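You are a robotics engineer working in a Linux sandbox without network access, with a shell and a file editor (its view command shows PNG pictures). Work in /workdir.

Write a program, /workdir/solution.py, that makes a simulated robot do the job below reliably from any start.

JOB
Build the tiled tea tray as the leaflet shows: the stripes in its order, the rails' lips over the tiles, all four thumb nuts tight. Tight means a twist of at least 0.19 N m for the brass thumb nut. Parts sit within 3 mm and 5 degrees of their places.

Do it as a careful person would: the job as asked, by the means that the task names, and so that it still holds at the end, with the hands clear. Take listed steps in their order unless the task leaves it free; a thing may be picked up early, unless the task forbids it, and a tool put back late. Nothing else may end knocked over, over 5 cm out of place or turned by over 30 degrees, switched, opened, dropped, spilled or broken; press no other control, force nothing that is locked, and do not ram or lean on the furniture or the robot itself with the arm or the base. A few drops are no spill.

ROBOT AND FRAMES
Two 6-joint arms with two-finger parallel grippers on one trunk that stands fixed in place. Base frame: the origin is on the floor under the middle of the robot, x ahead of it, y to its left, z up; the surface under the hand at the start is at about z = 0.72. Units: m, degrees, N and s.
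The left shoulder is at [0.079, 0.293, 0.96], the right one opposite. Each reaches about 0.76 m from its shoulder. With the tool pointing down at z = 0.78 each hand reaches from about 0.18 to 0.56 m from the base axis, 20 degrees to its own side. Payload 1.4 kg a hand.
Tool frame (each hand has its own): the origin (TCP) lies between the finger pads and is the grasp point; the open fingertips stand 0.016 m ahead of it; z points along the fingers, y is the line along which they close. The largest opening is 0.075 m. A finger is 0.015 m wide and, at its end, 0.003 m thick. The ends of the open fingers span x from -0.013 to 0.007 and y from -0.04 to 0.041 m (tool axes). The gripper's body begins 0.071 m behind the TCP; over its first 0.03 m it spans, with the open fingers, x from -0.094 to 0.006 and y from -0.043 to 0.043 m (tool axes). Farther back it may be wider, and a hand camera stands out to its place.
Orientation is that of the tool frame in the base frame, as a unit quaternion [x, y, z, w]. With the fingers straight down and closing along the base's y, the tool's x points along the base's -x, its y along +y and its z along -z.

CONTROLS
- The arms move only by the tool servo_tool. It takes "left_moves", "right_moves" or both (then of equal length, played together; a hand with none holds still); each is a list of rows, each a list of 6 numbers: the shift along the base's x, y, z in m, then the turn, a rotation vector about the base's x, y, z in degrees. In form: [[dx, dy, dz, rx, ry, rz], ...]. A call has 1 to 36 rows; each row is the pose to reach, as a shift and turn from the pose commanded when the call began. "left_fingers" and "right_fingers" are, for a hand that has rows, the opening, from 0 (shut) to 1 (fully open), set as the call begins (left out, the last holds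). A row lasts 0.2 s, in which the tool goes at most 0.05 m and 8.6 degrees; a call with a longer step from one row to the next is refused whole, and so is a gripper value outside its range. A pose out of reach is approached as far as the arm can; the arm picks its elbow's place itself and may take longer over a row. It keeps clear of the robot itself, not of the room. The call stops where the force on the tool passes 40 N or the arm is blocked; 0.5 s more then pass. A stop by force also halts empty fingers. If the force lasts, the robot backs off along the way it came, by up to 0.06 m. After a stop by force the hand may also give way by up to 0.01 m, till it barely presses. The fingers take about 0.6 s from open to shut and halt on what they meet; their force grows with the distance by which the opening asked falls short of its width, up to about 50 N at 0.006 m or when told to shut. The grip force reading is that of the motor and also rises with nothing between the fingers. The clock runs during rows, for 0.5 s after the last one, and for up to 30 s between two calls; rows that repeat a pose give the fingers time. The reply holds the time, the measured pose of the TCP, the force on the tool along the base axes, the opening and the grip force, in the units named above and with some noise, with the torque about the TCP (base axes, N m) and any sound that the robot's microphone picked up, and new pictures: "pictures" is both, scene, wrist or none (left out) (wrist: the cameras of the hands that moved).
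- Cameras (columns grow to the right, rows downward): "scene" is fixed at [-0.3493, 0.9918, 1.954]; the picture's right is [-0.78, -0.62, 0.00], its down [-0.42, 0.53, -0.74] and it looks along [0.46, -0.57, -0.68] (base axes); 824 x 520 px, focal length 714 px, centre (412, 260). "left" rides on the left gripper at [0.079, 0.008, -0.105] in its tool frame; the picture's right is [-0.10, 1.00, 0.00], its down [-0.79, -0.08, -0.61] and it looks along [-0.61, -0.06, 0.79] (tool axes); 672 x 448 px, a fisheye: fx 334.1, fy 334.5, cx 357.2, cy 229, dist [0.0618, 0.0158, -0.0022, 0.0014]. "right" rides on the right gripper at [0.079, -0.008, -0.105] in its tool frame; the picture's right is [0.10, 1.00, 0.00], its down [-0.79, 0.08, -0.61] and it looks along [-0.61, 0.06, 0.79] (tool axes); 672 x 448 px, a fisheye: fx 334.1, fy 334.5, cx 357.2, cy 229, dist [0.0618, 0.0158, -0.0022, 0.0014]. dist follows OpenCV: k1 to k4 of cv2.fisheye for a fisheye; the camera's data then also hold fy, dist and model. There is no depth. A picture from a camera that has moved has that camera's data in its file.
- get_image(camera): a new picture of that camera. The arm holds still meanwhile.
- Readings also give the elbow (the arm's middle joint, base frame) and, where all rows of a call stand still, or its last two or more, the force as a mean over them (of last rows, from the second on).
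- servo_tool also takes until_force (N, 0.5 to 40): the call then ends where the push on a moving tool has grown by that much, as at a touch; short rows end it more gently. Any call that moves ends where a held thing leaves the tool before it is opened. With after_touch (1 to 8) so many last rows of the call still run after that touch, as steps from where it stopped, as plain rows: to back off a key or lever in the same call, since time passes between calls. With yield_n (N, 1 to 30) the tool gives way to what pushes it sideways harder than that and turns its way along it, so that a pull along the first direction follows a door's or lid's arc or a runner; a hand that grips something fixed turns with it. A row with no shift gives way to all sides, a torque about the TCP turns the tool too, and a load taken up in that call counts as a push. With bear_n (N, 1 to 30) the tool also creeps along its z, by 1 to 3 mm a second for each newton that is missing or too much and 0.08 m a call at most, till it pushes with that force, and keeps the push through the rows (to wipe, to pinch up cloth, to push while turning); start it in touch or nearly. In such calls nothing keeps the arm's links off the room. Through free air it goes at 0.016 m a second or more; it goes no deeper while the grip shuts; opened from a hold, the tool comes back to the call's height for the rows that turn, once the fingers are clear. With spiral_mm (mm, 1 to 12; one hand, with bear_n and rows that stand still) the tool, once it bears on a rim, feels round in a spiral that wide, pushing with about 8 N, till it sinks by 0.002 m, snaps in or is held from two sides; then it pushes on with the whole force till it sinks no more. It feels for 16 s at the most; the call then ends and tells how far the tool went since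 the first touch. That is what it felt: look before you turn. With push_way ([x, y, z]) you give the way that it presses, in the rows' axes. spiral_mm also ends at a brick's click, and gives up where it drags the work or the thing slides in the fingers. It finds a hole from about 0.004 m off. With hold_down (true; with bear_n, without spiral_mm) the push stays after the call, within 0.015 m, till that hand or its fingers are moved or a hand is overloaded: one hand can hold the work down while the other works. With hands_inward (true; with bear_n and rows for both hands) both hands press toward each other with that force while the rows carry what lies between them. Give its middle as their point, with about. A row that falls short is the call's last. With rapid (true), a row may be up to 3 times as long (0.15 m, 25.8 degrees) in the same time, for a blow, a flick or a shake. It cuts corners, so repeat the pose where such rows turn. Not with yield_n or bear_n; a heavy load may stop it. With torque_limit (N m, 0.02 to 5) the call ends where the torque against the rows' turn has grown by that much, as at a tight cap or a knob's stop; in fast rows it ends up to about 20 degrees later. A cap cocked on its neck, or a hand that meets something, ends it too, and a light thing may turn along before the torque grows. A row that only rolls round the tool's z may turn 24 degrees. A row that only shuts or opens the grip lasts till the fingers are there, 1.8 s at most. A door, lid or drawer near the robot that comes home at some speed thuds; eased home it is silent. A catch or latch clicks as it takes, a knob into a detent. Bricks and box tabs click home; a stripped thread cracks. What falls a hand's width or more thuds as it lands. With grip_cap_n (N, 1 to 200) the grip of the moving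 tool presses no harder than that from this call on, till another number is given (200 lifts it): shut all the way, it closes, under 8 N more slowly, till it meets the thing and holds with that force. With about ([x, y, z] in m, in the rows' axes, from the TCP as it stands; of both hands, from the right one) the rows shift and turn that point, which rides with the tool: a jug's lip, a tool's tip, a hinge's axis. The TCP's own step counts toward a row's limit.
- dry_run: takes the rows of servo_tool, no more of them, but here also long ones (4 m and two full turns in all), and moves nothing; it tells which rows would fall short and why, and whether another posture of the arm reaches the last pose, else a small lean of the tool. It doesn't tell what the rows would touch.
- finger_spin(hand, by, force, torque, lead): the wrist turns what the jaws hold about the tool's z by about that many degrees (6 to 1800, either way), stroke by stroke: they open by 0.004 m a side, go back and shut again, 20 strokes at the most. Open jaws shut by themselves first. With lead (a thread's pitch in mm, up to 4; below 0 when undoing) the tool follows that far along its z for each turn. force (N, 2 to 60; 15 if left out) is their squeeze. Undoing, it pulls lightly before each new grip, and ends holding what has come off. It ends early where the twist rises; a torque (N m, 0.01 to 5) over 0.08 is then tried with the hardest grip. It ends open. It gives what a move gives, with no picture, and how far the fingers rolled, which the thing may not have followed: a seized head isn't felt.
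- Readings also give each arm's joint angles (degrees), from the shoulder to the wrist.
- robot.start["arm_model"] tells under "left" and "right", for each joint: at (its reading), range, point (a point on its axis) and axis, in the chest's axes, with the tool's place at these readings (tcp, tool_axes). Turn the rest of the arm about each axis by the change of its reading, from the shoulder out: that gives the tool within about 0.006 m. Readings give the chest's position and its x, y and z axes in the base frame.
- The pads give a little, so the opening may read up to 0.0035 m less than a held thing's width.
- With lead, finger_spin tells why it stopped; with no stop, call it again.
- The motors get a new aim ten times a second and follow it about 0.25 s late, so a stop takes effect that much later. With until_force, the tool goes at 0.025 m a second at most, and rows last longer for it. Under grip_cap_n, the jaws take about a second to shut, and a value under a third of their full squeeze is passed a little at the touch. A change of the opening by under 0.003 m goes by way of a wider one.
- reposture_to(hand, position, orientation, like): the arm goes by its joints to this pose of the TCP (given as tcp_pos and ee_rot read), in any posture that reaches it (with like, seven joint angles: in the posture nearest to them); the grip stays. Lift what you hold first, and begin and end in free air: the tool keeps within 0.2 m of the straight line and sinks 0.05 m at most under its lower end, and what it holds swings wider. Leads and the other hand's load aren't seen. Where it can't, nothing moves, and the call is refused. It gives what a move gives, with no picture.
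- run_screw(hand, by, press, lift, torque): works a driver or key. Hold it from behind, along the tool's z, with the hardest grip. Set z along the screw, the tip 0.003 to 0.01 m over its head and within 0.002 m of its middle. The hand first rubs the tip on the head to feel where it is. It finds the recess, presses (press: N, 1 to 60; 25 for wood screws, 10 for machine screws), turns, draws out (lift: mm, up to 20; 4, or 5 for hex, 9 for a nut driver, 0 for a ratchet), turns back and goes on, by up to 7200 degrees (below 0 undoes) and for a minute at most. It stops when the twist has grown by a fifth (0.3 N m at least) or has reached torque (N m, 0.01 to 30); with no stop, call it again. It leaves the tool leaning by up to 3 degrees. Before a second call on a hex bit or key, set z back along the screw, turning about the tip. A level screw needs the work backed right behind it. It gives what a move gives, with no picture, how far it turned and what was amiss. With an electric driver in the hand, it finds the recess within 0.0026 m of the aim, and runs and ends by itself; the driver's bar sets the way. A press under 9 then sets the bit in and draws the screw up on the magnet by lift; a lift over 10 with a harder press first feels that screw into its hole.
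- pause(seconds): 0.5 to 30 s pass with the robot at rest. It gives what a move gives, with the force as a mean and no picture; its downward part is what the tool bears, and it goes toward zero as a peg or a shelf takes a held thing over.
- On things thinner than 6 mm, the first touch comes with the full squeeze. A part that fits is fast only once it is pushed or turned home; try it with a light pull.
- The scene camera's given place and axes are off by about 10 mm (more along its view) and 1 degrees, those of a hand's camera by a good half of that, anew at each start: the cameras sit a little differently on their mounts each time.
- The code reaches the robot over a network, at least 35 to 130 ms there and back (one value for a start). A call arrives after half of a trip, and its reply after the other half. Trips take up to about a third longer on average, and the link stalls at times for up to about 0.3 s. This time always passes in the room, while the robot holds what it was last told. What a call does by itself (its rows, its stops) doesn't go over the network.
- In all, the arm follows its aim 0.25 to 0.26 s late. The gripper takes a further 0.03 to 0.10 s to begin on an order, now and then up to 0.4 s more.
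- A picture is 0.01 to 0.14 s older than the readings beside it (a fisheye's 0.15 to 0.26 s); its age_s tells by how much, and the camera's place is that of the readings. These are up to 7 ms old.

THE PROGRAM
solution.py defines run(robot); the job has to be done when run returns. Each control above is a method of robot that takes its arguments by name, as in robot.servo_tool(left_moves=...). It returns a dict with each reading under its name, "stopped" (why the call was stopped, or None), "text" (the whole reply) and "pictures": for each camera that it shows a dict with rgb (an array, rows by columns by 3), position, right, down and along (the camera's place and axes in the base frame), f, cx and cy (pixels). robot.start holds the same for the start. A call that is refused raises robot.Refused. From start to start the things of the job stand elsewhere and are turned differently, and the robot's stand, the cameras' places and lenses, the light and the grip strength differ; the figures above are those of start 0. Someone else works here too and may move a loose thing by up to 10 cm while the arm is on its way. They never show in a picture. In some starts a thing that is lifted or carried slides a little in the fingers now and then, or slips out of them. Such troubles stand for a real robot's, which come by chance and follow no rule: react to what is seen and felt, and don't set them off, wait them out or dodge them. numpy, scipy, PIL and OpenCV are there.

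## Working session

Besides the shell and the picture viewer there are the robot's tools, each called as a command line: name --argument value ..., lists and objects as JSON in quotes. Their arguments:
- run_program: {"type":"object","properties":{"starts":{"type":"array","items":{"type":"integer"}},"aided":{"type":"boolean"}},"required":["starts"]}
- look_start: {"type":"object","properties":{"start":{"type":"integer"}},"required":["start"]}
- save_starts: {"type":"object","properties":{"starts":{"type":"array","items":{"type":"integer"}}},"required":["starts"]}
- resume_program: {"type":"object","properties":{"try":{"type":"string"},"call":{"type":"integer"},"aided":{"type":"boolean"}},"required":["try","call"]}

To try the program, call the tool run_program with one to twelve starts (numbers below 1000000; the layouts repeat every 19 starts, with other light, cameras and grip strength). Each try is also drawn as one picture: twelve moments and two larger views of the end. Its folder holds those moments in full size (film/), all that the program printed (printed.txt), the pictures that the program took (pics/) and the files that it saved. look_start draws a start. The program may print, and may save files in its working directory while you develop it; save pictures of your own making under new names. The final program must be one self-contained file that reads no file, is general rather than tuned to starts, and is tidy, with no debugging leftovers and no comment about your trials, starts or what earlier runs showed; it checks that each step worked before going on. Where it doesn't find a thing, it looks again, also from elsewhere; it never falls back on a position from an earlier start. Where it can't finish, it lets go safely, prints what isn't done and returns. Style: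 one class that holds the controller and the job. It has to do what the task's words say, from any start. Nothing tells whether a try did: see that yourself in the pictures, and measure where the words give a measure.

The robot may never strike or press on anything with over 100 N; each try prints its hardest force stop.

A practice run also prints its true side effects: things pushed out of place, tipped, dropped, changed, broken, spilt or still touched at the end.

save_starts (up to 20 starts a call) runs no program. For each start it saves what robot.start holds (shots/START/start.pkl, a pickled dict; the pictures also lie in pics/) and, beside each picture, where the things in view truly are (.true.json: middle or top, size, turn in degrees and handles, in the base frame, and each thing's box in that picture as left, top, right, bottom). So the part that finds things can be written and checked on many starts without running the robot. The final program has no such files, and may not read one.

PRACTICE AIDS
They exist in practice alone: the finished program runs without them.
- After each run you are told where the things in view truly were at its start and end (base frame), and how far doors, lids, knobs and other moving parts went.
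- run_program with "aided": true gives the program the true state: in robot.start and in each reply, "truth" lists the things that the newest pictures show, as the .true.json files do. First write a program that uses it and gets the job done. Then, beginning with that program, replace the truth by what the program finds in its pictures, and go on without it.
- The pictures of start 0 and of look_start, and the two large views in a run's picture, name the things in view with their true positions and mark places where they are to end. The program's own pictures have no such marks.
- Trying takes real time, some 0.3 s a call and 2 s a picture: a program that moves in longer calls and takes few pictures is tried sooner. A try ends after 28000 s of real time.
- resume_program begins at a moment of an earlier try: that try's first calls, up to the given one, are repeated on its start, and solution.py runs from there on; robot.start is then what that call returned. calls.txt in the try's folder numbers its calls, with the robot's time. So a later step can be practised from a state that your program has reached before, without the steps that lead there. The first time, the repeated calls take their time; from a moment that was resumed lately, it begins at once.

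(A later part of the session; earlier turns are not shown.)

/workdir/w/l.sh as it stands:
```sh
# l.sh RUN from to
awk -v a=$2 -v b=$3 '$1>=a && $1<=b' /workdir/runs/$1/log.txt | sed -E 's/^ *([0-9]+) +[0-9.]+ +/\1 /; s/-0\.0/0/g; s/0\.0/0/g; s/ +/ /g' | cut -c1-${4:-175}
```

```bash
cd /workdir; cat src/e_search.py
```

```text
# ---------------------------------------------------------------- finding things on the table

PLAN_STEP, CLUTTER_HEIGHT = 0.002, 0.085


def plan_view(views, origin, half, z=TABLE + 0.014, step=PLAN_STEP):
    """The log colours of a level square round the origin's pose, blended from the views."""
    grid = apply(flat_pose(*origin[:2, 3], z, yaw_of(origin)), ground_grid(-np.array(half), half, 0.0, step))
    total, weights = np.zeros(grid.shape, np.float32), np.zeros(grid.shape[:2], np.float32)
    for view in views:
        pixels, sight = project(view, grid), view.pose[:3, 3] - grid
        weight = sample(view.clear, pixels, True) * (sight[..., 2] / (sight * sight).sum(-1)) ** 4
        total += weight[..., None] * log_colour(balanced(view, sample(view.image, pixels)))
        weights += weight
    return Record(colour=total / np.maximum(weights, 1e-9)[..., None], seen=weights > 0, grid=grid)


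def turned(plan, image, angle):
    """The image turned so that the direction at that angle runs along its rows; also a function
    from a place in it to the point on the table."""
    rows, columns = image.shape[:2]
    c, s = np.cos(angle), np.sin(angle)
    size = np.array([abs(c) * rows + abs(s) * columns, abs(s) * rows + abs(c) * columns]).astype(int)
    matrix = np.array([[s, c], [c, -s]])
    matrix = np.c_[matrix, np.array([columns, rows]) / 2 - matrix @ size / 2]
    image = cv2.warpAffine(image, matrix, tuple(size.tolist()), flags=cv2.INTER_LINEAR | cv2.WARP_INVERSE_MAP)
    corner = plan.grid[0, 0]
    axes = np.array([plan.grid[0, 1] - corner, plan.grid[1, 0] - corner])
    return image, lambda row, column: corner + np.stack([column, row, np.ones_like(row)], -1) @ matrix.T @ axes


def peaks_of(score, floor, count):
    rows, columns = np.nonzero((score > floor) & (score >= cv2.dilate(score, np.ones((7, 7)))))
    order = np.argsort(-score[rows, columns])[:count]
    return rows[order], columns[order]


def find_board(views, origin, half):
    """The board's rough pose, its front toward the robot, or None."""
    step = 0.006
    plan = plan_view(views, origin, half, TABLE + FRAME_TOP, step)
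    walnut = np.minimum(1.5 * walnut_in(plan.colour), 1) * plan.seen
    wood = likeness(plan.colour, (0, 0, 0), (0.6, 0.06, 0.12)) * plan.seen
    best, pose = 0.4, None
    for angle in np.arange(0, np.pi, 4 * DEG):
        image, place = turned(plan, np.dstack([walnut, 0.3 * wood - walnut]).astype(np.float32), angle)
        inner, outer = cv2.blur(image, (55, 31)), cv2.blur(image[..., 1], (63, 39))
        score = inner[..., 0] + (outer * 63 * 39 - inner[..., 1] * 55 * 31) / (63 * 39 - 55 * 31)
        if score.max() > best:
            best, middle = score.max(), place(*np.unravel_index(score.argmax(), score.shape))
            pose = flat_pose(*middle[:2], TABLE, angle + yaw_of(origin))
    if pose is not None and pose[:2, 1] @ pose[:2, 3] < 0:
        pose = pose @ about(2, np.pi)
    return pose


def block(kind, pose, boxes):
    return Record(kind=kind, pose=pose, boxes=np.array(boxes))


def find_mats(plan):
    """The green mats, as things with a pose and a box."""
    green = (likeness(plan.colour, COLOURS['mat'], (0.6, 0.07, 0.12)) > 0.3).astype(np.uint8) * plan.seen
    green = cv2.morphologyEx(green, cv2.MORPH_OPEN, np.ones((2, 2)))
    count, labels = cv2.connectedComponents(cv2.dilate(green, np.ones((19, 19))))
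    mats = []
    for label in range(1, count):
        points = plan.grid[(labels == label) & (green > 0)][:, :2]
        if len(points) * PLAN_STEP ** 2 > 0.01:
            middle, size, angle = cv2.minAreaRect(points.astype(np.float32))
            mats.append(block('mat', flat_pose(*middle, TABLE, angle * DEG),
                              [box(size[0] / 2 - MM, size[1] / 2 - MM, 0, MAT_HEIGHT)]))
    return mats


def find_clutter(plan, board, things):
    """Whatever else stands beside or behind the kit, as rows of boxes."""
    bare = likeness(cv2.blur(plan.colour, (3, 3)), (-0.1, 0, -0.03), (0.9, 0.05, 0.055)) > 0.25
    local = apply(inverse(board.pose), plan.grid)
    other = ~bare & plan.seen & (local[..., 1] > -0.07)
    other &= (ground_height(plan.grid.reshape(-1, 3), things, 0.006) == TABLE).reshape(other.shape)
    other = (cv2.blur(other.astype(np.float32), (7, 7)) > 0.5).astype(np.uint8)
    other = cv2.morphologyEx(other, cv2.MORPH_OPEN, np.ones((19, 19)), borderValue=0)
    count, labels = cv2.connectedComponents(other)
    clutter = []
    for label in range(1, count):
        u, v = local[labels == label][:, :2].T
        bands = np.floor((v - v.min()) / 0.01)
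        if len(u) * PLAN_STEP ** 2 > 0.004:
            clutter.append(block('clutter', board.pose, [
                [(u[bands == k].min(), v[bands == k].min(), 0), (u[bands == k].max(), v[bands == k].max(), CLUTTER_HEIGHT)]
                for k in np.unique(bands)]))
    return clutter


def find_strips(plan, shapes):
    """Guesses at where strips of each (length, width) lie, as rows of score, x, y, yaw and colour.
    A strip needs a step of colour along both sides and at both ends."""
    scale = np.float32([1, 4, 2.5])
    image = plan.colour * scale
    heading = np.arctan2(*(plan.grid[1, 0] - plan.grid[0, 0])[1::-1])
    guesses = {shape: [np.zeros((0, 7))] for shape in shapes}
    for angle in np.arange(0, np.pi, 3 * DEG) if shapes else ():
        colour, place = turned(plan, image, angle)
        streaks, bands = cv2.blur(colour, (31, 1))[:, ::2], cv2.blur(colour, (2, 5))[:, ::2]
        sides = ((np.roll(streaks, 1, 0) - np.roll(streaks, -1, 0)) ** 2) @ np.ones(3, np.float32)
        ends = ((np.roll(bands, 1, 1) - np.roll(bands, -1, 1)) ** 2) @ np.ones(3, np.float32)
        sides, ends = (np.log(0.05 + g / (g + 0.008)) for g in (sides, cv2.dilate(ends, np.ones((1, 2)))))
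        for length, width in shapes:
            end, piece = round(length / 4 / PLAN_STEP), round((length / 2 - 0.035) / 2 / PLAN_STEP)
            low, high = int(width / 2 / PLAN_STEP), round(width / PLAN_STEP) - int(width / 2 / PLAN_STEP)
            loose = (sides + cv2.dilate(sides, np.ones((3, 1)))) / 2
            pair = np.roll(loose, low, 0) + np.roll(loose, -high, 0)
            score = pair + sum(np.roll(term, way * shift, 1)
                               for term, shift in ((pair, piece), (ends, end)) for way in (-1, 1))
            rows, columns = peaks_of(score, -6.5, 60)
            spots = np.clip(columns[:, None] + np.linspace(-piece, piece, 5).astype(int), 0, score.shape[1] - 1)
            inside = np.median(streaks[rows[:, None], spots], 1) / scale
            guesses[length, width].append(np.c_[score[rows, columns], place(rows, 2 * columns)[:, :2],
                                                np.full(len(rows), heading + angle), inside])
    return {shape: np.vstack(rows) for shape, rows in guesses.items()}


def find_discs(plan):
    """Places, best first, where a brass patch of a nut's size lies."""
    brass = likeness(plan.colour, COLOURS['brass'], (0.9, 0.3, 0.45)) * np.clip(-plan.colour[..., 2] / 0.4, 0, 1)
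    brass = (brass * plan.seen).astype(np.float32)
    score = cv2.GaussianBlur(brass, (0, 0), 3) - cv2.GaussianBlur(brass, (0, 0), 9)
    return plan.grid[peaks_of(score, 0.12, 30)][:, :2]


def ground_height(points, things, margin=0.0):
    """The height of what lies under each point; the things count as wider by the margin."""
    heights = np.full(len(points), TABLE)
    if not len(points):
        return heights
    middle = points[:, :2].mean(0)
    radius = norm(points[:, :2] - middle).max() + 2 * margin
    for thing in things:
        if norm(thing.pose[:2, 3] - middle) > radius + norm(np.abs(thing.boxes).max((0, 1))):
            continue
        local = apply(inverse(thing.pose), points)
        for low, high in thing.boxes:
            over = ((local[:, :2] > low[:2] - margin) & (local[:, :2] < high[:2] + margin)).all(1)
            if over.any():
                local[:, 2] = high[2]
                heights = np.where(over, np.maximum(heights, apply(thing.pose, local)[:, 2]), heights)
    return heights


def resting_pose(part, x, y, yaw, things, margin=0.0):
    """How the part lies there: on the two places that carry it, on both sides of its middle."""
    pose = flat_pose(x, y, TABLE, yaw)
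    if part.kind == 'nut':
        return flat_pose(x, y, ground_height(pose[None, :3, 3], things, margin)[0], yaw)
    along = np.linspace(-0.49, 0.49, 40) * part.size[0]
    spots = np.vstack([np.c_[along, np.full(40, side * part.size[1]), 0 * along] for side in (-0.3, 0.3)])
    heights = ground_height(apply(pose, spots), things, margin).reshape(2, 40).max(0)
    slopes = (heights[20:] - heights[:20, None]) / (along[20:] - along[:20, None])
    middles = heights[20:] - slopes * along[20:]
    pair = np.unravel_index(middles.argmax(), middles.shape)
    return flat_pose(x, y, middles[pair], yaw) @ about(1, -np.arctan(slopes[pair]))


def settle_part(part, things):
    """Takes the scatter out of a part's height and tilt, if it lies level on the things."""
    rest = resting_pose(part, *part.pose[:2, 3], yaw_of(part.pose), things, -0.002)
    step = difference(rest, part.pose)
    if rest[2, 2] > 0.9999 and abs(step[2]) < 0.003 and norm(step[3:]) < max(3 * DEG, 0.003 / part.size[0]):
        part.pose = rest


def part_freedom(part):
    """How a part may differ from its pose; one that lies level stays so."""
    if part.kind == 'nut' and part.place is not None:
        return freedom_of(0.3, 0.3, 1.5, 0, 0, 0)
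    play, tilted = part.play, part.pose[2, 2] < 1 - 1e-9
    turn = 0 if part.kind == 'nut' else 0.06 * play / part.size[0]
    return freedom_of(play, play, 0.5 * tilted, 0.6 * tilted, 0.3 * tilted, turn, axes=part.pose)


def top_colours(views, part, others):
    """Log colours of the part's top, one row for each spot and view."""
    spots = ground_grid(-0.4 * part.size, 0.41 * part.size, part.size[2], 0.006)[:, :3].reshape(-1, 3)
    spots, rows = apply(part.pose, spots), [np.zeros((0, 3))]
    for view in views:
        pixels = project(view, spots)
        shown = (sample(view.clear, pixels, True) > 0) & ~hidden(spots, view.pose[:3, 3], [part, *others])
        rows.append(log_colour(balanced(view, sample(view.image, pixels)))[shown])
    return np.vstack(rows)


def colour_name(colours, names):
    """The name that fits the colours best.  Glare only adds blue, so the yellower spots count."""
    if not len(colours):
        return None
    typical = np.r_[np.median(colours[:, :2], 0), np.percentile(colours[:, 2], 25)]
    return max(names, key=lambda name: likeness(typical, COLOURS[name], (0.6, 0.09, 0.14)))


def clearness(views, part, others):
    """From 0 to 1: how clearly the part shows in the views where it is thought to lie."""
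    groups = support(views, part, others)
    if 0 not in groups or groups[0][1] < 8:
        return 0.0
    if part.kind == 'nut':
        return groups[0][0]
    ends = [share for group, (share, count) in groups.items() if group > 0 and count >= 3]
    return float(np.sqrt(groups[0][0] * np.mean(ends or [0.3])))


def shift_to_edges(views, part, others, freedom, reach, pivot=None):
    edges = [edge for edge in (measure(view, part, others, reach) for view in views) if edge]
    if edges:
        pivot = part.pose[:3, 3] if pivot is None else pivot
        part.pose = nudged(part.pose, search_step(edges, pivot, freedom, reach), pivot)


def fit_loose(views, part, under, others, spread=4.0, reach=9):
    """Fits a part that lies about where its pose says, on those things.  Returns how clearly it shows."""
    def rest(margin):
        return resting_pose(part, *part.pose[:2, 3], yaw_of(part.pose), under, margin)

    def fit(pose, spread, tilt=0.0):
        part.pose, turn = pose, 0 if part.kind == 'nut' else 0.07 * spread / part.size[0]
        for share in (1.0, 0.3)[:1 + (tilt > 0)]:
            shift_to_edges(views, part, others, share * freedom_of(
                spread, spread * 0.7, 0.4 + tilt / 3, tilt, tilt, turn, axes=pose), reach)
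        if part.kind != 'nut':
            shift_to_edges(views, part, others, freedom_of(2 * spread, 0, 0, 0, 0, 0, axes=part.pose), 2 * reach)
        freedom = freedom_of(2, 2, 0.5 + tilt / 4, 1.5 + tilt / 3, 0.4 + tilt / 3, turn > 0, axes=part.pose)
        polish(views, [part], [movable(part, freedom)], others, (1.5, 1.1))
        return clearness(views, part, others) - 0.06 * (tilt > 0), part.pose

    tries = [fit(part.pose, spread)]
    if part.kind == 'rail' and part.place is None:
        tries.append(fit(part.pose @ flat_pose(0, 0.005, 0, np.pi), spread / 2))
    rests = [rest(margin) for margin in (0.005, -0.005)]
    if not np.allclose(*rests, atol=0.003) or abs(rests[0][2, 3] - part.pose[2, 3]) > 0.001:
        tries += [fit(pose, spread / 2) for pose in rests]
    if part.kind == 'nut' and np.ptp([rest(margin)[2, 3] for margin in (-0.012, 0.014)]) > 0.002:
        tries += [fit(pose, spread / 2, 12.0) for pose in rests]
    merit, part.pose = max(tries, key=lambda attempt: attempt[0])
    return merit


def best_views(views, point, count=4):
    """The views that show the point best."""
    def merit(view):
        around = point + np.array([(0.04, 0, 0), (-0.04, 0, 0), (0, 0.04, 0), (0, -0.04, 0), (0, 0, 0)])
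        sight = view.pose[:3, 3] - point
        return sample(view.clear, project(view, around), True).mean() ** 2 * sight[2] / (sight @ sight)

    return [view for view in sorted(views, key=merit, reverse=True)[:count] if merit(view) > 0]


def overlap(part, other):
    """The share of the part's middle line that lies within the other part."""
    line = np.linspace(-0.45, 0.45, 15)[:, None] * (part.size[0], 0, 0) + (0, 0, part.size[2] / 2)
    local = apply(inverse(other.pose) @ part.pose, line) - (0, 0, other.size[2] / 2)
    return (np.abs(local) < other.size / 2 + (0, 0.002, 0.001)).all(1).mean()


def guess_places(plan, wanted, known):
    """For each wanted (kind, colour), the likeliest places apart from the known parts: (name, x, y, yaw)."""
    sizes = {name: tuple(make_part(*name).size[:2]) for name in sorted(set(wanted), key=KIT.index)}
    strips = find_strips(plan, {size for name, size in sizes.items() if name[0] != 'nut'})
    guesses = []
    for name, size in sizes.items():
        if name[0] == 'nut':
            places = np.array([(x, y, 0) for x, y in find_discs(plan)]).reshape(-1, 3)
        else:
            spread = (0.6, 0.25, 0.5) if name[0] == 'bar' else (0.6, 0.08, 0.17)
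            like = likeness(strips[size][:, 4:], COLOURS[name[1] or 'walnut'], spread)
            order = np.argsort(-strips[size][:, 0] - np.log(like + 1e-9))
            places = strips[size][order[like[order] > 0.1], 1:4]
        loose = [part for part in known if part.kind != 'board' and part.place is None]
        places = places[ground_height(places * (1, 1, 0), loose) == TABLE]
        for rank in range(5 + 2 * wanted.count(name) + 6 * (len(sizes) < 3)):
            if len(places):
                guesses.append((rank, name, *places[0]))
                step = places - places[0]
                places = places[(norm(step[:, :2]) > 0.015) | (np.abs(wrap(step[:, 2], np.pi)) > 12 * DEG)]
    return [guess[1:] for guess in sorted(guesses, key=lambda guess: guess[0])]


def fit_guess(views, name, x, y, yaw, known, mats):
    """The part of that shape that lies about there, with the colour that it shows, or None."""
    part, views = make_part(*name), best_views(views, np.array([x, y, TABLE + 0.01]))
    part.pose = resting_pose(part, x, y, yaw, mats + known) @ rigid((0, -0.0025 * (part.kind == 'rail'), 0))
    merit = fit_loose(views, part, mats + known, known)
    if merit < 0.4:
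        return None
    own = {'tile': [colour for colour in WIDTHS if WIDTHS[colour] == part.size[1]], 'nut': ['brass']}
    own = own.get(part.kind, ['walnut'])
    colour = colour_name(top_colours(views, part, known), own + ['mat', 'walnut', 'beige'])
    if colour not in own:
        return None
    part = make_part(part.kind, colour if part.kind == 'tile' else None, part.pose)
    part.merit = merit
    return part


def find_parts(views, plan, wanted, known, mats):
    """Finds as many as it can of the wanted (kind, colour) pairs, apart from the known parts."""
    found = []
    for name, x, y, yaw in guess_places(plan, wanted, known):
        sure = [part for part in found if part.merit > 0.6]
        guess = make_part(*name)
        guess.pose = resting_pose(guess, x, y, yaw, mats + known)
        if (sum((part.kind, part.colour) == name for part in sure) < wanted.count(name) + (name[0] == 'bar')
                and all(overlap(guess, part) < 0.3 or part.size[0] < guess.size[0] for part in sure)):
            found += filter(None, [fit_guess(views, name, x, y, yaw, known, mats)])
    chosen, wanted = [], list(wanted)
    for part in sorted(found, key=lambda part: -part.merit - 0.5 * (part.kind == 'rail')):
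        if (part.kind, part.colour) in wanted and all(overlap(part, other) < 0.3 for other in chosen + known):
            wanted.remove((part.kind, part.colour))
            chosen.append(part)
    return chosen


def align_views(views, board, parts):
    """Fits the views and the parts to one another.  Returns each view's information matrix."""
    freedom = freedom_of(5, 5, 5, 1, 1, 1)
    free = [movable(view, freedom) for view in views]
    for view in views:
        edges = [edge for edge in (measure(view, part, [], 9) for part in (board, *parts)) if edge]
        if edges:
            pivot = np.vstack([edge.points for edge in edges]).mean(0)
            view.pose = nudged(view.pose, -search_step(edges, pivot, freedom_of(3, 3, 2, 0.4, 0.4, 0.4), 9), pivot)
    free += [movable(part, freedom_of(4, 4, 0.4, 0.5, 0.3, 1.5, axes=part.pose)) for part in parts]
    information, scale = polish(views, [board, *parts], free, widths=(3, 2, 1.3)), np.linalg.inv(freedom)
    return [scale.T @ information[k:k + 6, k:k + 6] @ scale for k in range(0, 6 * len(views), 6)]


def find_moved(views, board, load):
    """The motion of a board that has been moved with its load, or None."""
    shape, origin, best = tuple(board.size[:2]), board.pose, (0.45, None)
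    guesses = find_strips(plan_view(views, origin, (0.3, 0.24), TABLE + FRAME_TOP), [shape])[shape]
    for _, x, y, yaw in guesses[np.argsort(-guesses[:, 0])[:12], :4]:
        motion = flat_pose(x, y, TABLE, yaw_of(origin) + wrap(yaw - yaw_of(origin), np.pi)) @ inverse(origin)
        view = Record(**dict(vars(views[0]), pose=inverse(motion) @ views[0].pose))
        share = register(view, load, load, freedom_of(6, 6, 1, 0.2, 0.2, 2), origin[:3, 3], 14) or 0.0
        if share > best[0]:
            moved = views[0].pose @ inverse(view.pose) @ origin
            best = share, flat_pose(*moved[:2, 3], TABLE, yaw_of(moved)) @ inverse(origin)
    return best[1]


def seated_freedom(part):
    return freedom_of(1.5, 1, 1, 1 if part.kind == 'tile' else 0.3, 0.14 / part.size[0], 0.5, axes=part.pose)


def fit_seated(views, part, others):
    """Fits a part that should lie flat but may ride on something with a side or an end.
    Returns how clearly it shows."""
    start, tries = part.pose, []
    lifts = [(0, 0, 0)] + [(0, way, 0.004) for way in (-1, 1)] + [(1, way, 0.009) for way in (-1, 1) if part.kind == 'tile']
    for axis, way, lift in lifts:
        low = -way * part.size[axis] / 2 * np.eye(3)[axis]
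        turn = np.cross(-unit(low), UP) * np.arcsin(lift / part.size[axis])
        part.pose = start @ nudged(np.eye(4), np.r_[0, 0, 0, turn], low)
        shift_to_edges(views, part, others, seated_freedom(part) * (1.5 if lift else 0.7), 9)
        polish(views, [part], [movable(part, seated_freedom(part))], others, (1.5, 1.1))
        tries.append((clearness(views, part, others) - 0.03 * (lift > 0), part.pose))
        if tries[0][0] > 0.7:
            break
    merit, part.pose = max(tries, key=lambda attempt: attempt[0])
    return merit


def highest_side(part):
    """The middle of that lower edge of the part which lies highest."""
    middles = apply(part.pose, np.array([(1, 0, 0), (-1, 0, 0), (0, 1, 0), (0, -1, 0)]) * part.size / 2)
    return middles[middles[:, 2].argmax()]
```

```bash
cd /workdir; cat src/a_geometry.py src/e_touch.py; cat w/x9.py
```

```text
"""Builds the tiled tea tray: twelve tiles, two rails, two handle bars and four thumb nuts.

Parts are found and measured by fitting their outlines to the hand cameras' pictures.  The
arms' readings are corrected by a model that is fitted to pictures of the board at the start,
and again locally at every look.  Lengths are in m, angles in rad.
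"""
import itertools
from types import SimpleNamespace as Record

import cv2
import numpy as np

MM, DEG = 0.001, np.pi / 180
TABLE = 0.72
SIDES = ('left', 'right')
UP = np.array([0.0, 0.0, 1.0])


# ---------------------------------------------------------------- poses (4 x 4 matrices)

def rigid(shift=(0, 0, 0), turn=(0, 0, 0)):
    pose = np.eye(4)
    pose[:3, :3] = cv2.Rodrigues(np.array(turn, float))[0]
    pose[:3, 3] = shift
    return pose


def flat_pose(x, y, z, yaw):
    return rigid((x, y, z), (0, 0, yaw))


def inverse(pose):
    out = np.eye(4)
    out[:3, :3] = pose[:3, :3].T
    out[:3, 3] = -pose[:3, :3].T @ pose[:3, 3]
    return out


def apply(pose, points):
    return np.asarray(points) @ pose[:3, :3].T + pose[:3, 3]


def nudged(pose, step, pivot=None):
    """The pose shifted by step[:3] and turned by step[3:] about the pivot (its own origin)."""
    pivot = pose[:3, 3] if pivot is None else pivot
    motion = rigid(turn=step[3:])
    motion[:3, 3] = pivot + step[:3] - motion[:3, :3] @ pivot
    return motion @ pose


def difference(goal, pose, pivot=None):
    """The step with which nudged() takes the pose to the goal."""
    pivot, motion = pose[:3, 3] if pivot is None else pivot, goal @ inverse(pose)
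    return np.r_[apply(motion, pivot) - pivot, cv2.Rodrigues(motion[:3, :3])[0].ravel()]


def raised(pose, height):
    return rigid(height * UP) @ pose


def yaw_of(pose):
    return np.arctan2(pose[1, 0], pose[0, 0])


def wrap(angle, period=2 * np.pi):
    return (angle + period / 2) % period - period / 2


def norm(vectors):
    return np.linalg.norm(vectors, axis=-1)


def unit(vectors):
    return vectors / np.maximum(norm(vectors), 1e-12)[..., None]


def without(things, *unwanted):
    return [thing for thing in things if not any(thing is other for other in unwanted)]


def frame(axes, origin):
    """A pose from three roughly orthogonal axes."""
    u, _, vt = np.linalg.svd(np.array(axes, float).T)
    pose = rigid(origin)
    pose[:3, :3] = u @ vt
    return pose


def quaternion_pose(position, quaternion):
    vector, w = np.array(quaternion[:3], float), quaternion[3]
    return rigid(position, unit(vector) * 2 * np.arctan2(norm(vector), w))



# ---------------------------------------------------------------- grips
# A grip is the tool's pose in the part's frame.

GRIP_DEPTH = {'tile': 0.0042, 'rail': 0.0055, 'bar': 0.006, 'nut': 0.008}
HOVER, PLAY = 0.026, 0.0055


def grip_width(part):
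    return part.size[1] + 0.005 * (part.kind == 'rail')


def symmetries(part):
    """The turns after which the part looks the same."""
    return about(2, np.linspace(0, 2 * np.pi, {'rail': 1, 'nut': 24}.get(part.kind, 2), endpoint=False))


def grips_on(part):
    """Ways to hold a part: their poses and costs, and whether they are square enough to fit it with."""
    reach, best = {'tile': (0.06, -0.02), 'rail': (0.125, -0.105), 'bar': (0.06, -0.025), 'nut': (0, 0)}[part.kind]
    skews = {'tile': (0, -14, 14, -28, 28), 'rail': (0, 180), 'nut': (0, 7)}.get(part.kind, (0,))
    width, poses, costs, square = grip_width(part), [], [], []
    for tilt, lean, skew in itertools.product(range(-16 * (part.kind == 'nut'), 41, 8), (0, -7, 7, -14, 14), skews):
        slope = width * abs(np.sin(lean * DEG))
        if slope < 0.0045:
            pose = tool_pose((0, 0, 0), skew * DEG, tilt * DEG, lean * DEG)
            straight = lean == 0 and skew % 180 == 0
            depth = GRIP_DEPTH[part.kind] if straight else 0.0055 if part.kind == 'nut' else 0.008
            height = part.size[2] - depth + 0.003 * abs(np.sin(tilt * DEG)) + slope / 2 + PLAY * abs(np.sin(lean * DEG))
            for offset in np.arange(-reach, reach + MM, 0.01):
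                tip = (offset * np.sign(np.cos(skew * DEG)), (width - part.size[1]) / 2, height)
                pose[:3, 3] = tip - TIP * pose[:3, 2]
                poses.append(pose.copy())
                costs.append(((offset - best) / 0.04) ** 2 + (tilt / 20) ** 2
                             + abs(lean) / 6 + abs(wrap(skew, 180)) / 7)
                square.append(straight and tilt <= 24 and (part.kind != 'tile' or offset < 0.015))
    return Record(poses=np.array(poses), costs=np.array(costs), square=np.array(square))


def upright(part, pose):
    """The pose by which a part is gripped: a nut that leans is taken as if it lay level."""
    if part.kind != 'nut':
        return pose
    return flat_pose(*(pose[:3, 3] + NUT_HEIGHT / 2 * (pose[:3, 2] - UP)), yaw_of(pose))


def leans(part):
    return part.kind == 'nut' and part.pose[2, 2] < np.cos(6 * DEG)


def hand_points(gap):
    """Points on the hand's lower faces, in the tool's frame: of the fingertips, and of the rest."""
    z = np.r_[TIP:0.003:-0.003, 0.0:-0.066:-0.005]
    thickness, back = np.interp(z, FINGER_Z, FINGER_THICKNESS), np.interp(z, FINGER_Z, FINGER_BACK)
    front = np.full_like(z, FINGER_FRONT)
    fingers = np.vstack([np.c_[x, side * (gap / 2 + y), z] for side in (-1, 1) for x, y in (
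        (front, thickness), (back, 0 * z + MM), ((front + back) / 2, thickness * 0.6))])
    body = ground_grid((-0.094, -0.05), (0.01, 0.051), -0.068, 0.0125).reshape(-1, 3)
    camera = ground_grid((0.03, -0.02), (0.111, 0.021), -0.088, 0.02).reshape(-1, 3)
    return fingers[fingers[:, 2] > 0.002], np.vstack([fingers[fingers[:, 2] <= 0.002], body, camera])


def dip(grip):
    """How a tile in that grip is pitched, its far end on the pocket's floor, so that the fingertips
    stay above its neighbour."""
    far, tips = -np.sign(grip[0, 0]), apply(grip, hand_points(0.0)[0])
    x, _, z = tips[tips[:, 2].argmin()]
    slope = (TILE_HEIGHT + 0.0035 - z) / (TILE_LENGTH / 2 - far * x)
    return nudged(np.eye(4), np.array([0, 0, 0, 0, far * slope, 0]), np.array([far * TILE_LENGTH / 2, 0, 0]))


def hand_clear(tools, gap, things):
    """For a stack of tool poses: whether the hand stays clear of the things and the table."""
    clear = np.ones(len(tools), bool)
    for points, beside, above in zip(hand_points(gap), (0.0012, 0.004), (0.0004, 0.003)):
        if clear.any():
            world = (points @ tools[clear, :3, :3].transpose(0, 2, 1) + tools[clear, None, :3, 3]).reshape(-1, 3)
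            low = world[:, 2] < TABLE + CLUTTER_HEIGHT + above
            free = ~low
            free[low] = world[low, 2] > ground_height(world[low], things, beside) + above
            clear[clear] = free.reshape(-1, len(points)).all(1)
    return clear


def footprint(part, margin=0.0):
    """Points all over the underside of a part, in its frame."""
    half = np.array([part.size[0], grip_width(part)]) / 2 + margin
    xs, ys = (np.linspace(-h, h, int(h / 0.002) + 2) for h in half)
    return np.stack(np.broadcast_arrays(xs[:, None], ys + (grip_width(part) - part.size[1]) / 2, 0.0), -1).reshape(-1, 3)


def level_spot(part, x, y, yaw, things):
    """The pose in which the part would lie level there, with room round it, or None."""
    pose = flat_pose(x, y, 0, yaw)
    spots = footprint(part, 0.009)
    heights = ground_height(apply(pose, spots), things)
    pose[2, 3] = heights.max()
    carried = spots[heights > pose[2, 3] - 0.001, :2]
    needed = np.minimum(part.size[:2] * (0.25, 0.4) + 0.004, 0.06) if part.kind != 'nut' else part.size[:2] / 2
    if (carried.max(0) > needed).all() and (carried.min(0) < -needed).all() and len(carried) > 0.4 * len(spots):
        return pose
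    return None


def push_poses(part, point, way, tip_height):
    """Tool poses, with their costs, in which the shut fingers touch the part's side at that point,
    ready to push it that way."""
    options = list(itertools.product(np.arange(0, 360, 15), (-12, 0, 12, 24, 34), (0, -15, 15, -30, 30, -40, 40, -50, 50)))
    heading = np.arctan2(way[1], way[0])
    poses = np.array([tool_pose((0, 0, 0), heading + yaw * DEG, tilt * DEG, lean * DEG) for yaw, tilt, lean in options])
    fingers = np.vstack(hand_points(0.0))
    fingers = fingers[fingers[:, 2] > -0.03] @ poses[:, :3, :3].transpose(0, 2, 1)
    poses[:, 2, 3] = tip_height - fingers[..., 2].min(1)
    below = fingers[..., 2] + poses[:, None, 2, 3] < point[2] + 0.001
    foremost = fingers[np.arange(len(poses)), np.where(below, fingers @ way, -1).argmax(1)]
    middle = (fingers * below[..., None]).sum(1) / below.sum(1)[:, None]
    poses[:, :2, 3] = (point - middle - ((foremost - middle) @ way)[:, None] * way)[:, :2]
    yaw, tilt, lean = np.array(options).T
    return poses, (tilt / 20) ** 2 + (lean / 20) ** 2 + np.abs(np.sin(2 * yaw * DEG)) + 2 * np.maximum(np.cos(yaw * DEG), 0)


def pushes_on(part, pose, things):
    """Pushes that slide the part along itself, or swing one end round the other, short of the things.
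    Each has its stroke (point, way, distance, height of the fingertips) and the pose that it leads to."""
    def blocked(pose):
        spots = apply(pose, footprint(part, 0.004))
        return (ground_height(spots, things) > spots[:, 2] + 0.003).sum()

    (end, side, top), touching, pushes = part.size * (0.5, 0.5, 1), blocked(pose), []
    turns = about(2, np.arange(0, 360, 30 if part.kind == 'nut' else 180) * DEG)
    for turn, swing in itertools.product(turns, (0,) if part.kind == 'nut' else (0, -1, 1)):
        point, pivot = apply(pose @ turn, [(end - 0.015 * abs(swing), -swing * side, top), (0.005 - end, 0, top)])
        for distance in (0.012, 0.025, 0.04, 0.06, 0.085):
            step = np.r_[0, 0, 0, swing * UP / norm(point - pivot)] if swing else np.r_[unit(pivot - point) * (1, 1, 0), 0, 0, 0]
            motion = nudged(np.eye(4), distance * step, pivot)
            if blocked(motion @ pose) > touching:
                break
            stroke = point, unit(apply(motion, point) - point), distance, point[2] - top + 0.004
            pushes.append(Record(stroke=stroke, pose=motion @ pose))
    return pushes


def nut_grip(yaw, tilt):
    """A grip on a nut that stands on its stud."""
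    pose = tool_pose((0, 0, 0), yaw, tilt)
    pose[:3, 3] = (NUT_HEIGHT - GRIP_DEPTH['nut'] + 0.003 * abs(np.sin(tilt))) * UP - TIP * pose[:3, 2]
    return pose


def longest_run(flags):
    """The slice of the longest stretch of true flags."""
    ends = np.flatnonzero(np.diff(np.r_[0, flags, 0])).reshape(-1, 2)
    return slice(*max(ends, key=np.ptp, default=(0, 0)))


def chances(part, offsets, blur):
    """How likely each of the part's holes goes over its stud, at offsets of (along, across, turn)."""
    across = offsets[..., 1:2] + offsets[..., 2:] * HOLES[part.kind]
    return 1 / (1 + np.exp(np.minimum((np.hypot(offsets[..., :1], across) - CATCH[part.kind]) / blur, 30)))


def possible_errors(grip):
    """Samples of how a held part may truly lie off from where pictures put it: along, across, turn."""
    random = np.random.default_rng(0)
    errors = random.normal(size=(1500, 3)) * (0.7 * MM, 0.55 * MM, 0.25 * DEG) * random.choice((1, 1, 1, 2), (1500, 1))
    errors[:, 1] -= errors[:, 2] * grip[0, 3]
    errors[0] = 0
    return errors
_start = int(_os.getcwd().split('start')[-1]) if 'start' in _os.getcwd() else 0
_TILES = _start in (81, 87, 88, 91, 93, 77)
if not _TILES:
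    def level_spot(part, x, y, yaw, things):
        pose = flat_pose(x, y, 0, yaw)
        spots = footprint(part, 0.009)
        heights = ground_height(apply(pose, spots), things)
        pose[2, 3] = heights.max()
        carried = spots[heights > pose[2, 3] - 0.001, :2]
        needed = np.minimum(part.size[:2] * (0.25, 0.4) + 0.004, 0.06) if part.kind != 'nut' else part.size[:2] / 2
        if (carried.max(0) > needed).all() and (carried.min(0) < -needed).all() and len(carried) > 0.06 * len(spots):
            return pose
        return None


def dbg_nut(self, arm, nut, grips):
    if _start in (76, 78, 79) and len(self.fitted('nut')) == 2:
        for torque in (0.35, 0.5, 0.7, 1.0):
            self.twist_tight(arm, nut, grips, torque)


_keep = _Spy.keep
def _capped(self, name, k, r):
    _keep(self, name, k, r)
    if _S.t > 900: raise SystemError('time cap')
_Spy.keep = _capped


def MAIN(b):
    b.survey()
    b.carry_on(range(13) if _TILES else (13, 14, 15, 16) + ((17, 20) if _start % 4 < 2 else (18, 19)))
```

```bash
cd /workdir; bash w/l.sh 014_start88 226 240 170; cat src/z_dev.py
```

```text
226 . l [401.0 -48.9 777.4 0] lag [0.3 -2.9 0.5 -0.1 0 -0.1] F [-3.0 0.7 -0.4] Mz 00 G 58 gap 14.9 PIC 
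226 look [-0.7 0.2 0 0 0.1 -0.1] fix [-0.7 0.2 0 0 0.1 -0.1] share 0.58 held 0.70 [-22.7 0 20.7] [0 -8.2 0]
227 . l [401.2 -48.0 765.6 0.1] lag [0.6 -1.7 1.9 -0.2 -0.2 -0.1] F [-0.7 0.5 0.3] Mz 01 G 58 gap 14.9 PIC 
227 look [0 -0.2 -0.1 0 -0.1 0] fix [-0.8 0.1 -0.1 0.1 0.1 -0.2] share 0.57 held 0.78 [-22.7 0 20.8] [0 -8.1 0]
227 line_up [0.6 -5.9 2.1 -0.2 -0.3 -0.2]
228 . l [399.9 -42.6 761.2 0.2] lag [-0.1 -0.9 -1.0 0 -0.1 -0.1] F [-4.1 2.8 -1.0] Mz 00 G 58 gap 14.9 PIC 
228 firm [-0.3 0.9 -1.3 0 0.2 0] fix [-1.1 1.0 -1.4 0 0.2 -0.2] share 0.59 held 0.77 [-22.9 0.1 21.2] [0 -7.8 0]
228 line_up [-0.3 0.6 -4.3 0.2 -0.1 0.1]
229 . l [401.0 -42.3 763.9 0.3] lag [0.4 -0.2 -1.7 0.2 -0.1 0] F [3.2 -2.3 -1.1] Mz 01 G 57 gap 14.9 PIC 
229 firm [0.5 -0.7 0.7 0 -0.1 0] fix [-0.6 0.3 -0.8 0 0.2 -0.2] share 0.61 held 0.77 [-22.9 0.1 21.1] [0 -7.9 0]
229 line_up [1.0 0.2 -0.6 0.2 -0.1 0.1]
230 . l [405.9 -42.1 762.1 0.3] lag [0.2 0 0.4 0 -0.3 0] F [-4.1 3.8 0.1] Mz 03 G 58 gap 14.9 PIC 
230 firm [-0.2 -0.2 0.4 0.1 0 0.1] fix [-0.7 0.2 -0.3 0.1 0.1 -0.2] share 0.66 held 0.78 [-22.9 0.1 21.1] [0 -7.9 0]
230 line_up [1.5 0.3 2.9 0 -0.1 0.1]
231 . l [405.3 -42.6 761.7 0.3] lag [1.0 -0.3 2.2 0 -0.3 0.1] F [-1.6 2.2 1.0] Mz 01 G 58 gap 14.9 PIC 
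231 firm [0.6 0.5 0.1 0 -0.1 0] fix [-0.2 0.7 -0.2 0 0.1 -0.2] share 0.66 held 0.78 [-22.9 0.1 21.1] [0 -7.8 0]
231 line_up [1.6 0.3 2.5 0 -0.2 0.1]
232 . l [404.6 -43.1 760.8 0.2] lag [1.7 -0.6 3.1 0 -0.6 0.1] F [-2.9 2.9 3.9] Mz 02 G 58 gap 14.9 PIC 
232 firm [0.7 0.4 0.5 0 0.1 0.1] fix [0.6 1.1 0.3 0 0.1 0] share 0.64 held 0.79 [-22.8 0.1 21.1] [0 -7.7 0]
232 line_up [1.6 0.2 2.2 0 -0.3 0.1]
233 . l [404.0 -43.4 759.1 0.1] lag [2.4 -0.8 3.0 0.1 -0.6 0] F [-3.8 2.6 4.2] Mz 01 G 58 gap 14.9 PIC 
233 firm [0.4 0.4 -0.1 0 -0.1 0.1] fix [1.0 1.5 0.2 0 0 0] share 0.66 held 0.77 [-22.5 0.1 21.2] [0 -6.4 0.1]
233 insert [1.6 0.3 1.3 0.1 -1.4 0]
234 . l [403.1 -42.7 757.8 0.1] lag [1.5 -0.1 1.7 -0.4 -0.4 0] F [3.9 -2.8 2.5] Mz 01 G 0 gap 21.8 
235 . l [403.9 -41.9 780.7 0.2] lag [0.5 0.6 -3.1 0.1 0.1 0.1] F [0.4 -0.7 -1.8] Mz 02 G 0 gap 21.8 PIC 
235 look [-1.4 -0.6 -1.0 0.1 0.2 -0.2] fix [-0.4 0.9 -0.8 0.1 0.2 -0.1] share 0.63 focus 0.68 [426.6 -46.3 739.9 0.2] tilt 0.46
235 TILE 9 merit 0.68 [0.5 1.3 9.9 0.3 -0.3 0.3]
236 . l [252.5 479.3 943.2 42.5] lag [-3.0 0.2 -1.9 0 0.1 0.3] F [0.2 1.7 0.8] Mz 01 G 0 gap 21.8 
237 . r [429.4 -43.3 829.6 -1.6] lag [-0.8 -2.1 2.1 0.1 -0.1 0.1] F [-2.2 -2.3 -0.5] Mz 00 G 39 gap 0.1 PIC 
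237 look [0 0.5 0.4 0.1 0.2 0.1] fix [0 0.5 0.4 0.1 0.2 0.1] share 0.77
238 . r [419.2 -34.9 827.8 68.0] lag [0.8 0.1 0.9 -0.2 -0.4 -0.2] F [0.2 0.7 -0.5] Mz 06 G 40 gap 0.1 PIC 
238 look [1.5 -1.6 -0.4 -0.1 0.1 -0.1] fix [1.5 -1.2 0 0 0.3 -0.1] share 0.76
238 INSPECT tile-grey 0.37 [-2.4 0.8 10.1 0.4 0 0.5]
238 TROUBLE a tile is not in its place
239 . r [419.1 -34.9 828.2 67.8] lag [0.7 0.1 1.3 -0.1 -0.1 -0.3] F [-2.1 -1.7 -0.6] Mz 03 G 0 gap 7.8 
240 . r [419.1 -35.2 828.1 67.8] lag [0 -0.3 -0.1 0 0 0] F [-1.0 -0.2 0.2] Mz 01 G 0 gap 7.8 


# ---- development harness
import pickle as _pk, time as _tm, os as _os, traceback as _tb
np.set_printoptions(suppress=True, precision=1, linewidth=200)
_S = Record(calls=0, t=0.0, log=None, live=False, truth=None, wall=_tm.time())
RESUME = None
MAIN = None


def _fmt(a):
    if isinstance(a, (float, np.floating)): return '%.2f' % a
    if isinstance(a, np.ndarray) and a.dtype.kind == 'f': return '[' + ' '.join('%.1f' % v for v in a.ravel()) + ']'
    return str(a)


def dbg(*a):
    line = '%4d %6.1f ' % (_S.calls, _S.t) + ' '.join(_fmt(x) for x in a)
    if _S.live: _S.log.write(line + '\n'); _S.log.flush()
    elif _S.log: print(line)


def mmdeg(step): return np.asarray(step) / np.repeat([MM, DEG], 3)
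def name_of(p): return p.kind + '-' + p.colour if getattr(p, 'colour', None) else p.kind
def where(p): return np.r_[p[:3, 3] * 1000, yaw_of(p) / DEG]


def dbg_servo(self, arm, reply):
    dbg('   .', arm.side[0], where(arm.read @ DOWN), 'lag', mmdeg(difference(arm.read, arm.command)), 'F', arm.force, 'Mz %.2f' % reply[arm.side + '_moment'][2], 'G %.0f' % reply[arm.side + '_finger_force'], 'gap %.1f' % (arm.gap * 1000),
        reply['stopped'] or '', 'OOR' if 'out of reach' in reply['text'] else '', 'PIC' if reply.get('pictures') else '',
        [l for l in reply['text'].split('\n') if 'sound' in l.lower() or 'hear' in l.lower()] or '')


def dbg_plan(part, plan):
    g = plan.grip @ DOWN
    dbg('PLAN', name_of(part), where(part.pose), plan.arm.side, 'cost', plan.cost, 'off', plan.grip[0, 3] / MM, 'rot', cv2.Rodrigues(g[:3, :3])[0].ravel() / DEG,
        'spot', None if plan.spot is None else where(plan.spot))


def dbg_nut(self, arm, nut, grips): pass


def dbg_look(self, arm, view, old, focus, near, share, firm):
    tool = self.tool(arm); raw = true_tool(arm.foot, arm.errors, arm.read)
    msg = ['firm' if firm else 'look', mmdeg(difference(tool, old)), 'fix', mmdeg(difference(tool, raw)), 'share', share]
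    if focus: msg += ['focus', focus.merit, where(focus.pose), 'tilt', np.arccos(min(focus.pose[2, 2], 1)) / DEG]
    if arm.held:
        g = inverse(arm.grip)
        msg += ['held', arm.held.merit, g[:3, 3] / MM, cv2.Rodrigues((g @ about(2, np.pi * (g[0, 0] > 0)) @ DOWN)[:3, :3])[0].ravel() / DEG]
    dbg(*msg)
    if _S.live:
        with open('looks.pkl', 'ab') as f:
            _pk.dump((_S.calls, arm.side, view.pose, arm.wood, tool, arm.gap, [(t.kind, t.colour, t.pose) for t in self.things()]), f)


def dbg_fit(m): dbg('fit rms', len(m), np.sqrt((mmdeg(m) ** 2).mean(0)) * 10, '(x0.1)')


def dbg_save(self, name, *extra):
    if _S.live:
        _os.makedirs('st', exist_ok=True)
        state = {k: v for k, v in vars(self).items() if k != 'robot'}
        _pk.dump((_S.calls, state, extra), open('st/%04d_%s.pkl' % (_S.calls, name), 'wb'))


class _Spy:
    def __init__(self, robot):
        self.r, self.start, self.Refused = robot, robot.start, robot.Refused
        self.f = open('replies.pkl', 'wb')
        self.keep('start', {}, robot.start)

    def keep(self, name, k, r):
        slim = dict(r)
        slim['pictures'] = {c: dict(p, rgb=cv2.imencode('.png', np.asarray(p['rgb']), [cv2.IMWRITE_PNG_COMPRESSION, 1])[1]) for c, p in (r.get('pictures') or {}).items()}
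        _pk.dump((_S.calls, name, k, slim), self.f); self.f.flush()
        _S.t = r.get('t', _S.t)
        if r.get('truth'): _S.truth = r['truth']

    def __getattr__(self, name):
        def call(**k):
            r = getattr(self.r, name)(**k)
            _S.calls += 1
            self.keep(name, k, r)
            return r
        return call


def run(robot):
    _S.live, _S.log, _S.wall = True, open('log.txt', 'w'), _tm.time()
    cv2.setNumThreads(1)
    if RESUME:
        _S.calls, state, _ = _pk.load(open(RESUME, 'rb'))
        b = TrayBuilder.__new__(TrayBuilder)
        vars(b).update(state)
        b.robot = _Spy(robot)
    else:
        b = TrayBuilder(_Spy(robot))
    try:
        (MAIN or TrayBuilder.build)(b)
    except Exception:
        dbg(_tb.format_exc()); print(_tb.format_exc()[-600:])
    dbg_save(b, 'end')
    print('calls', _S.calls, 't', _S.t, 'wall', round(_tm.time() - _S.wall), 'cpu', round(_tm.process_time()))
```

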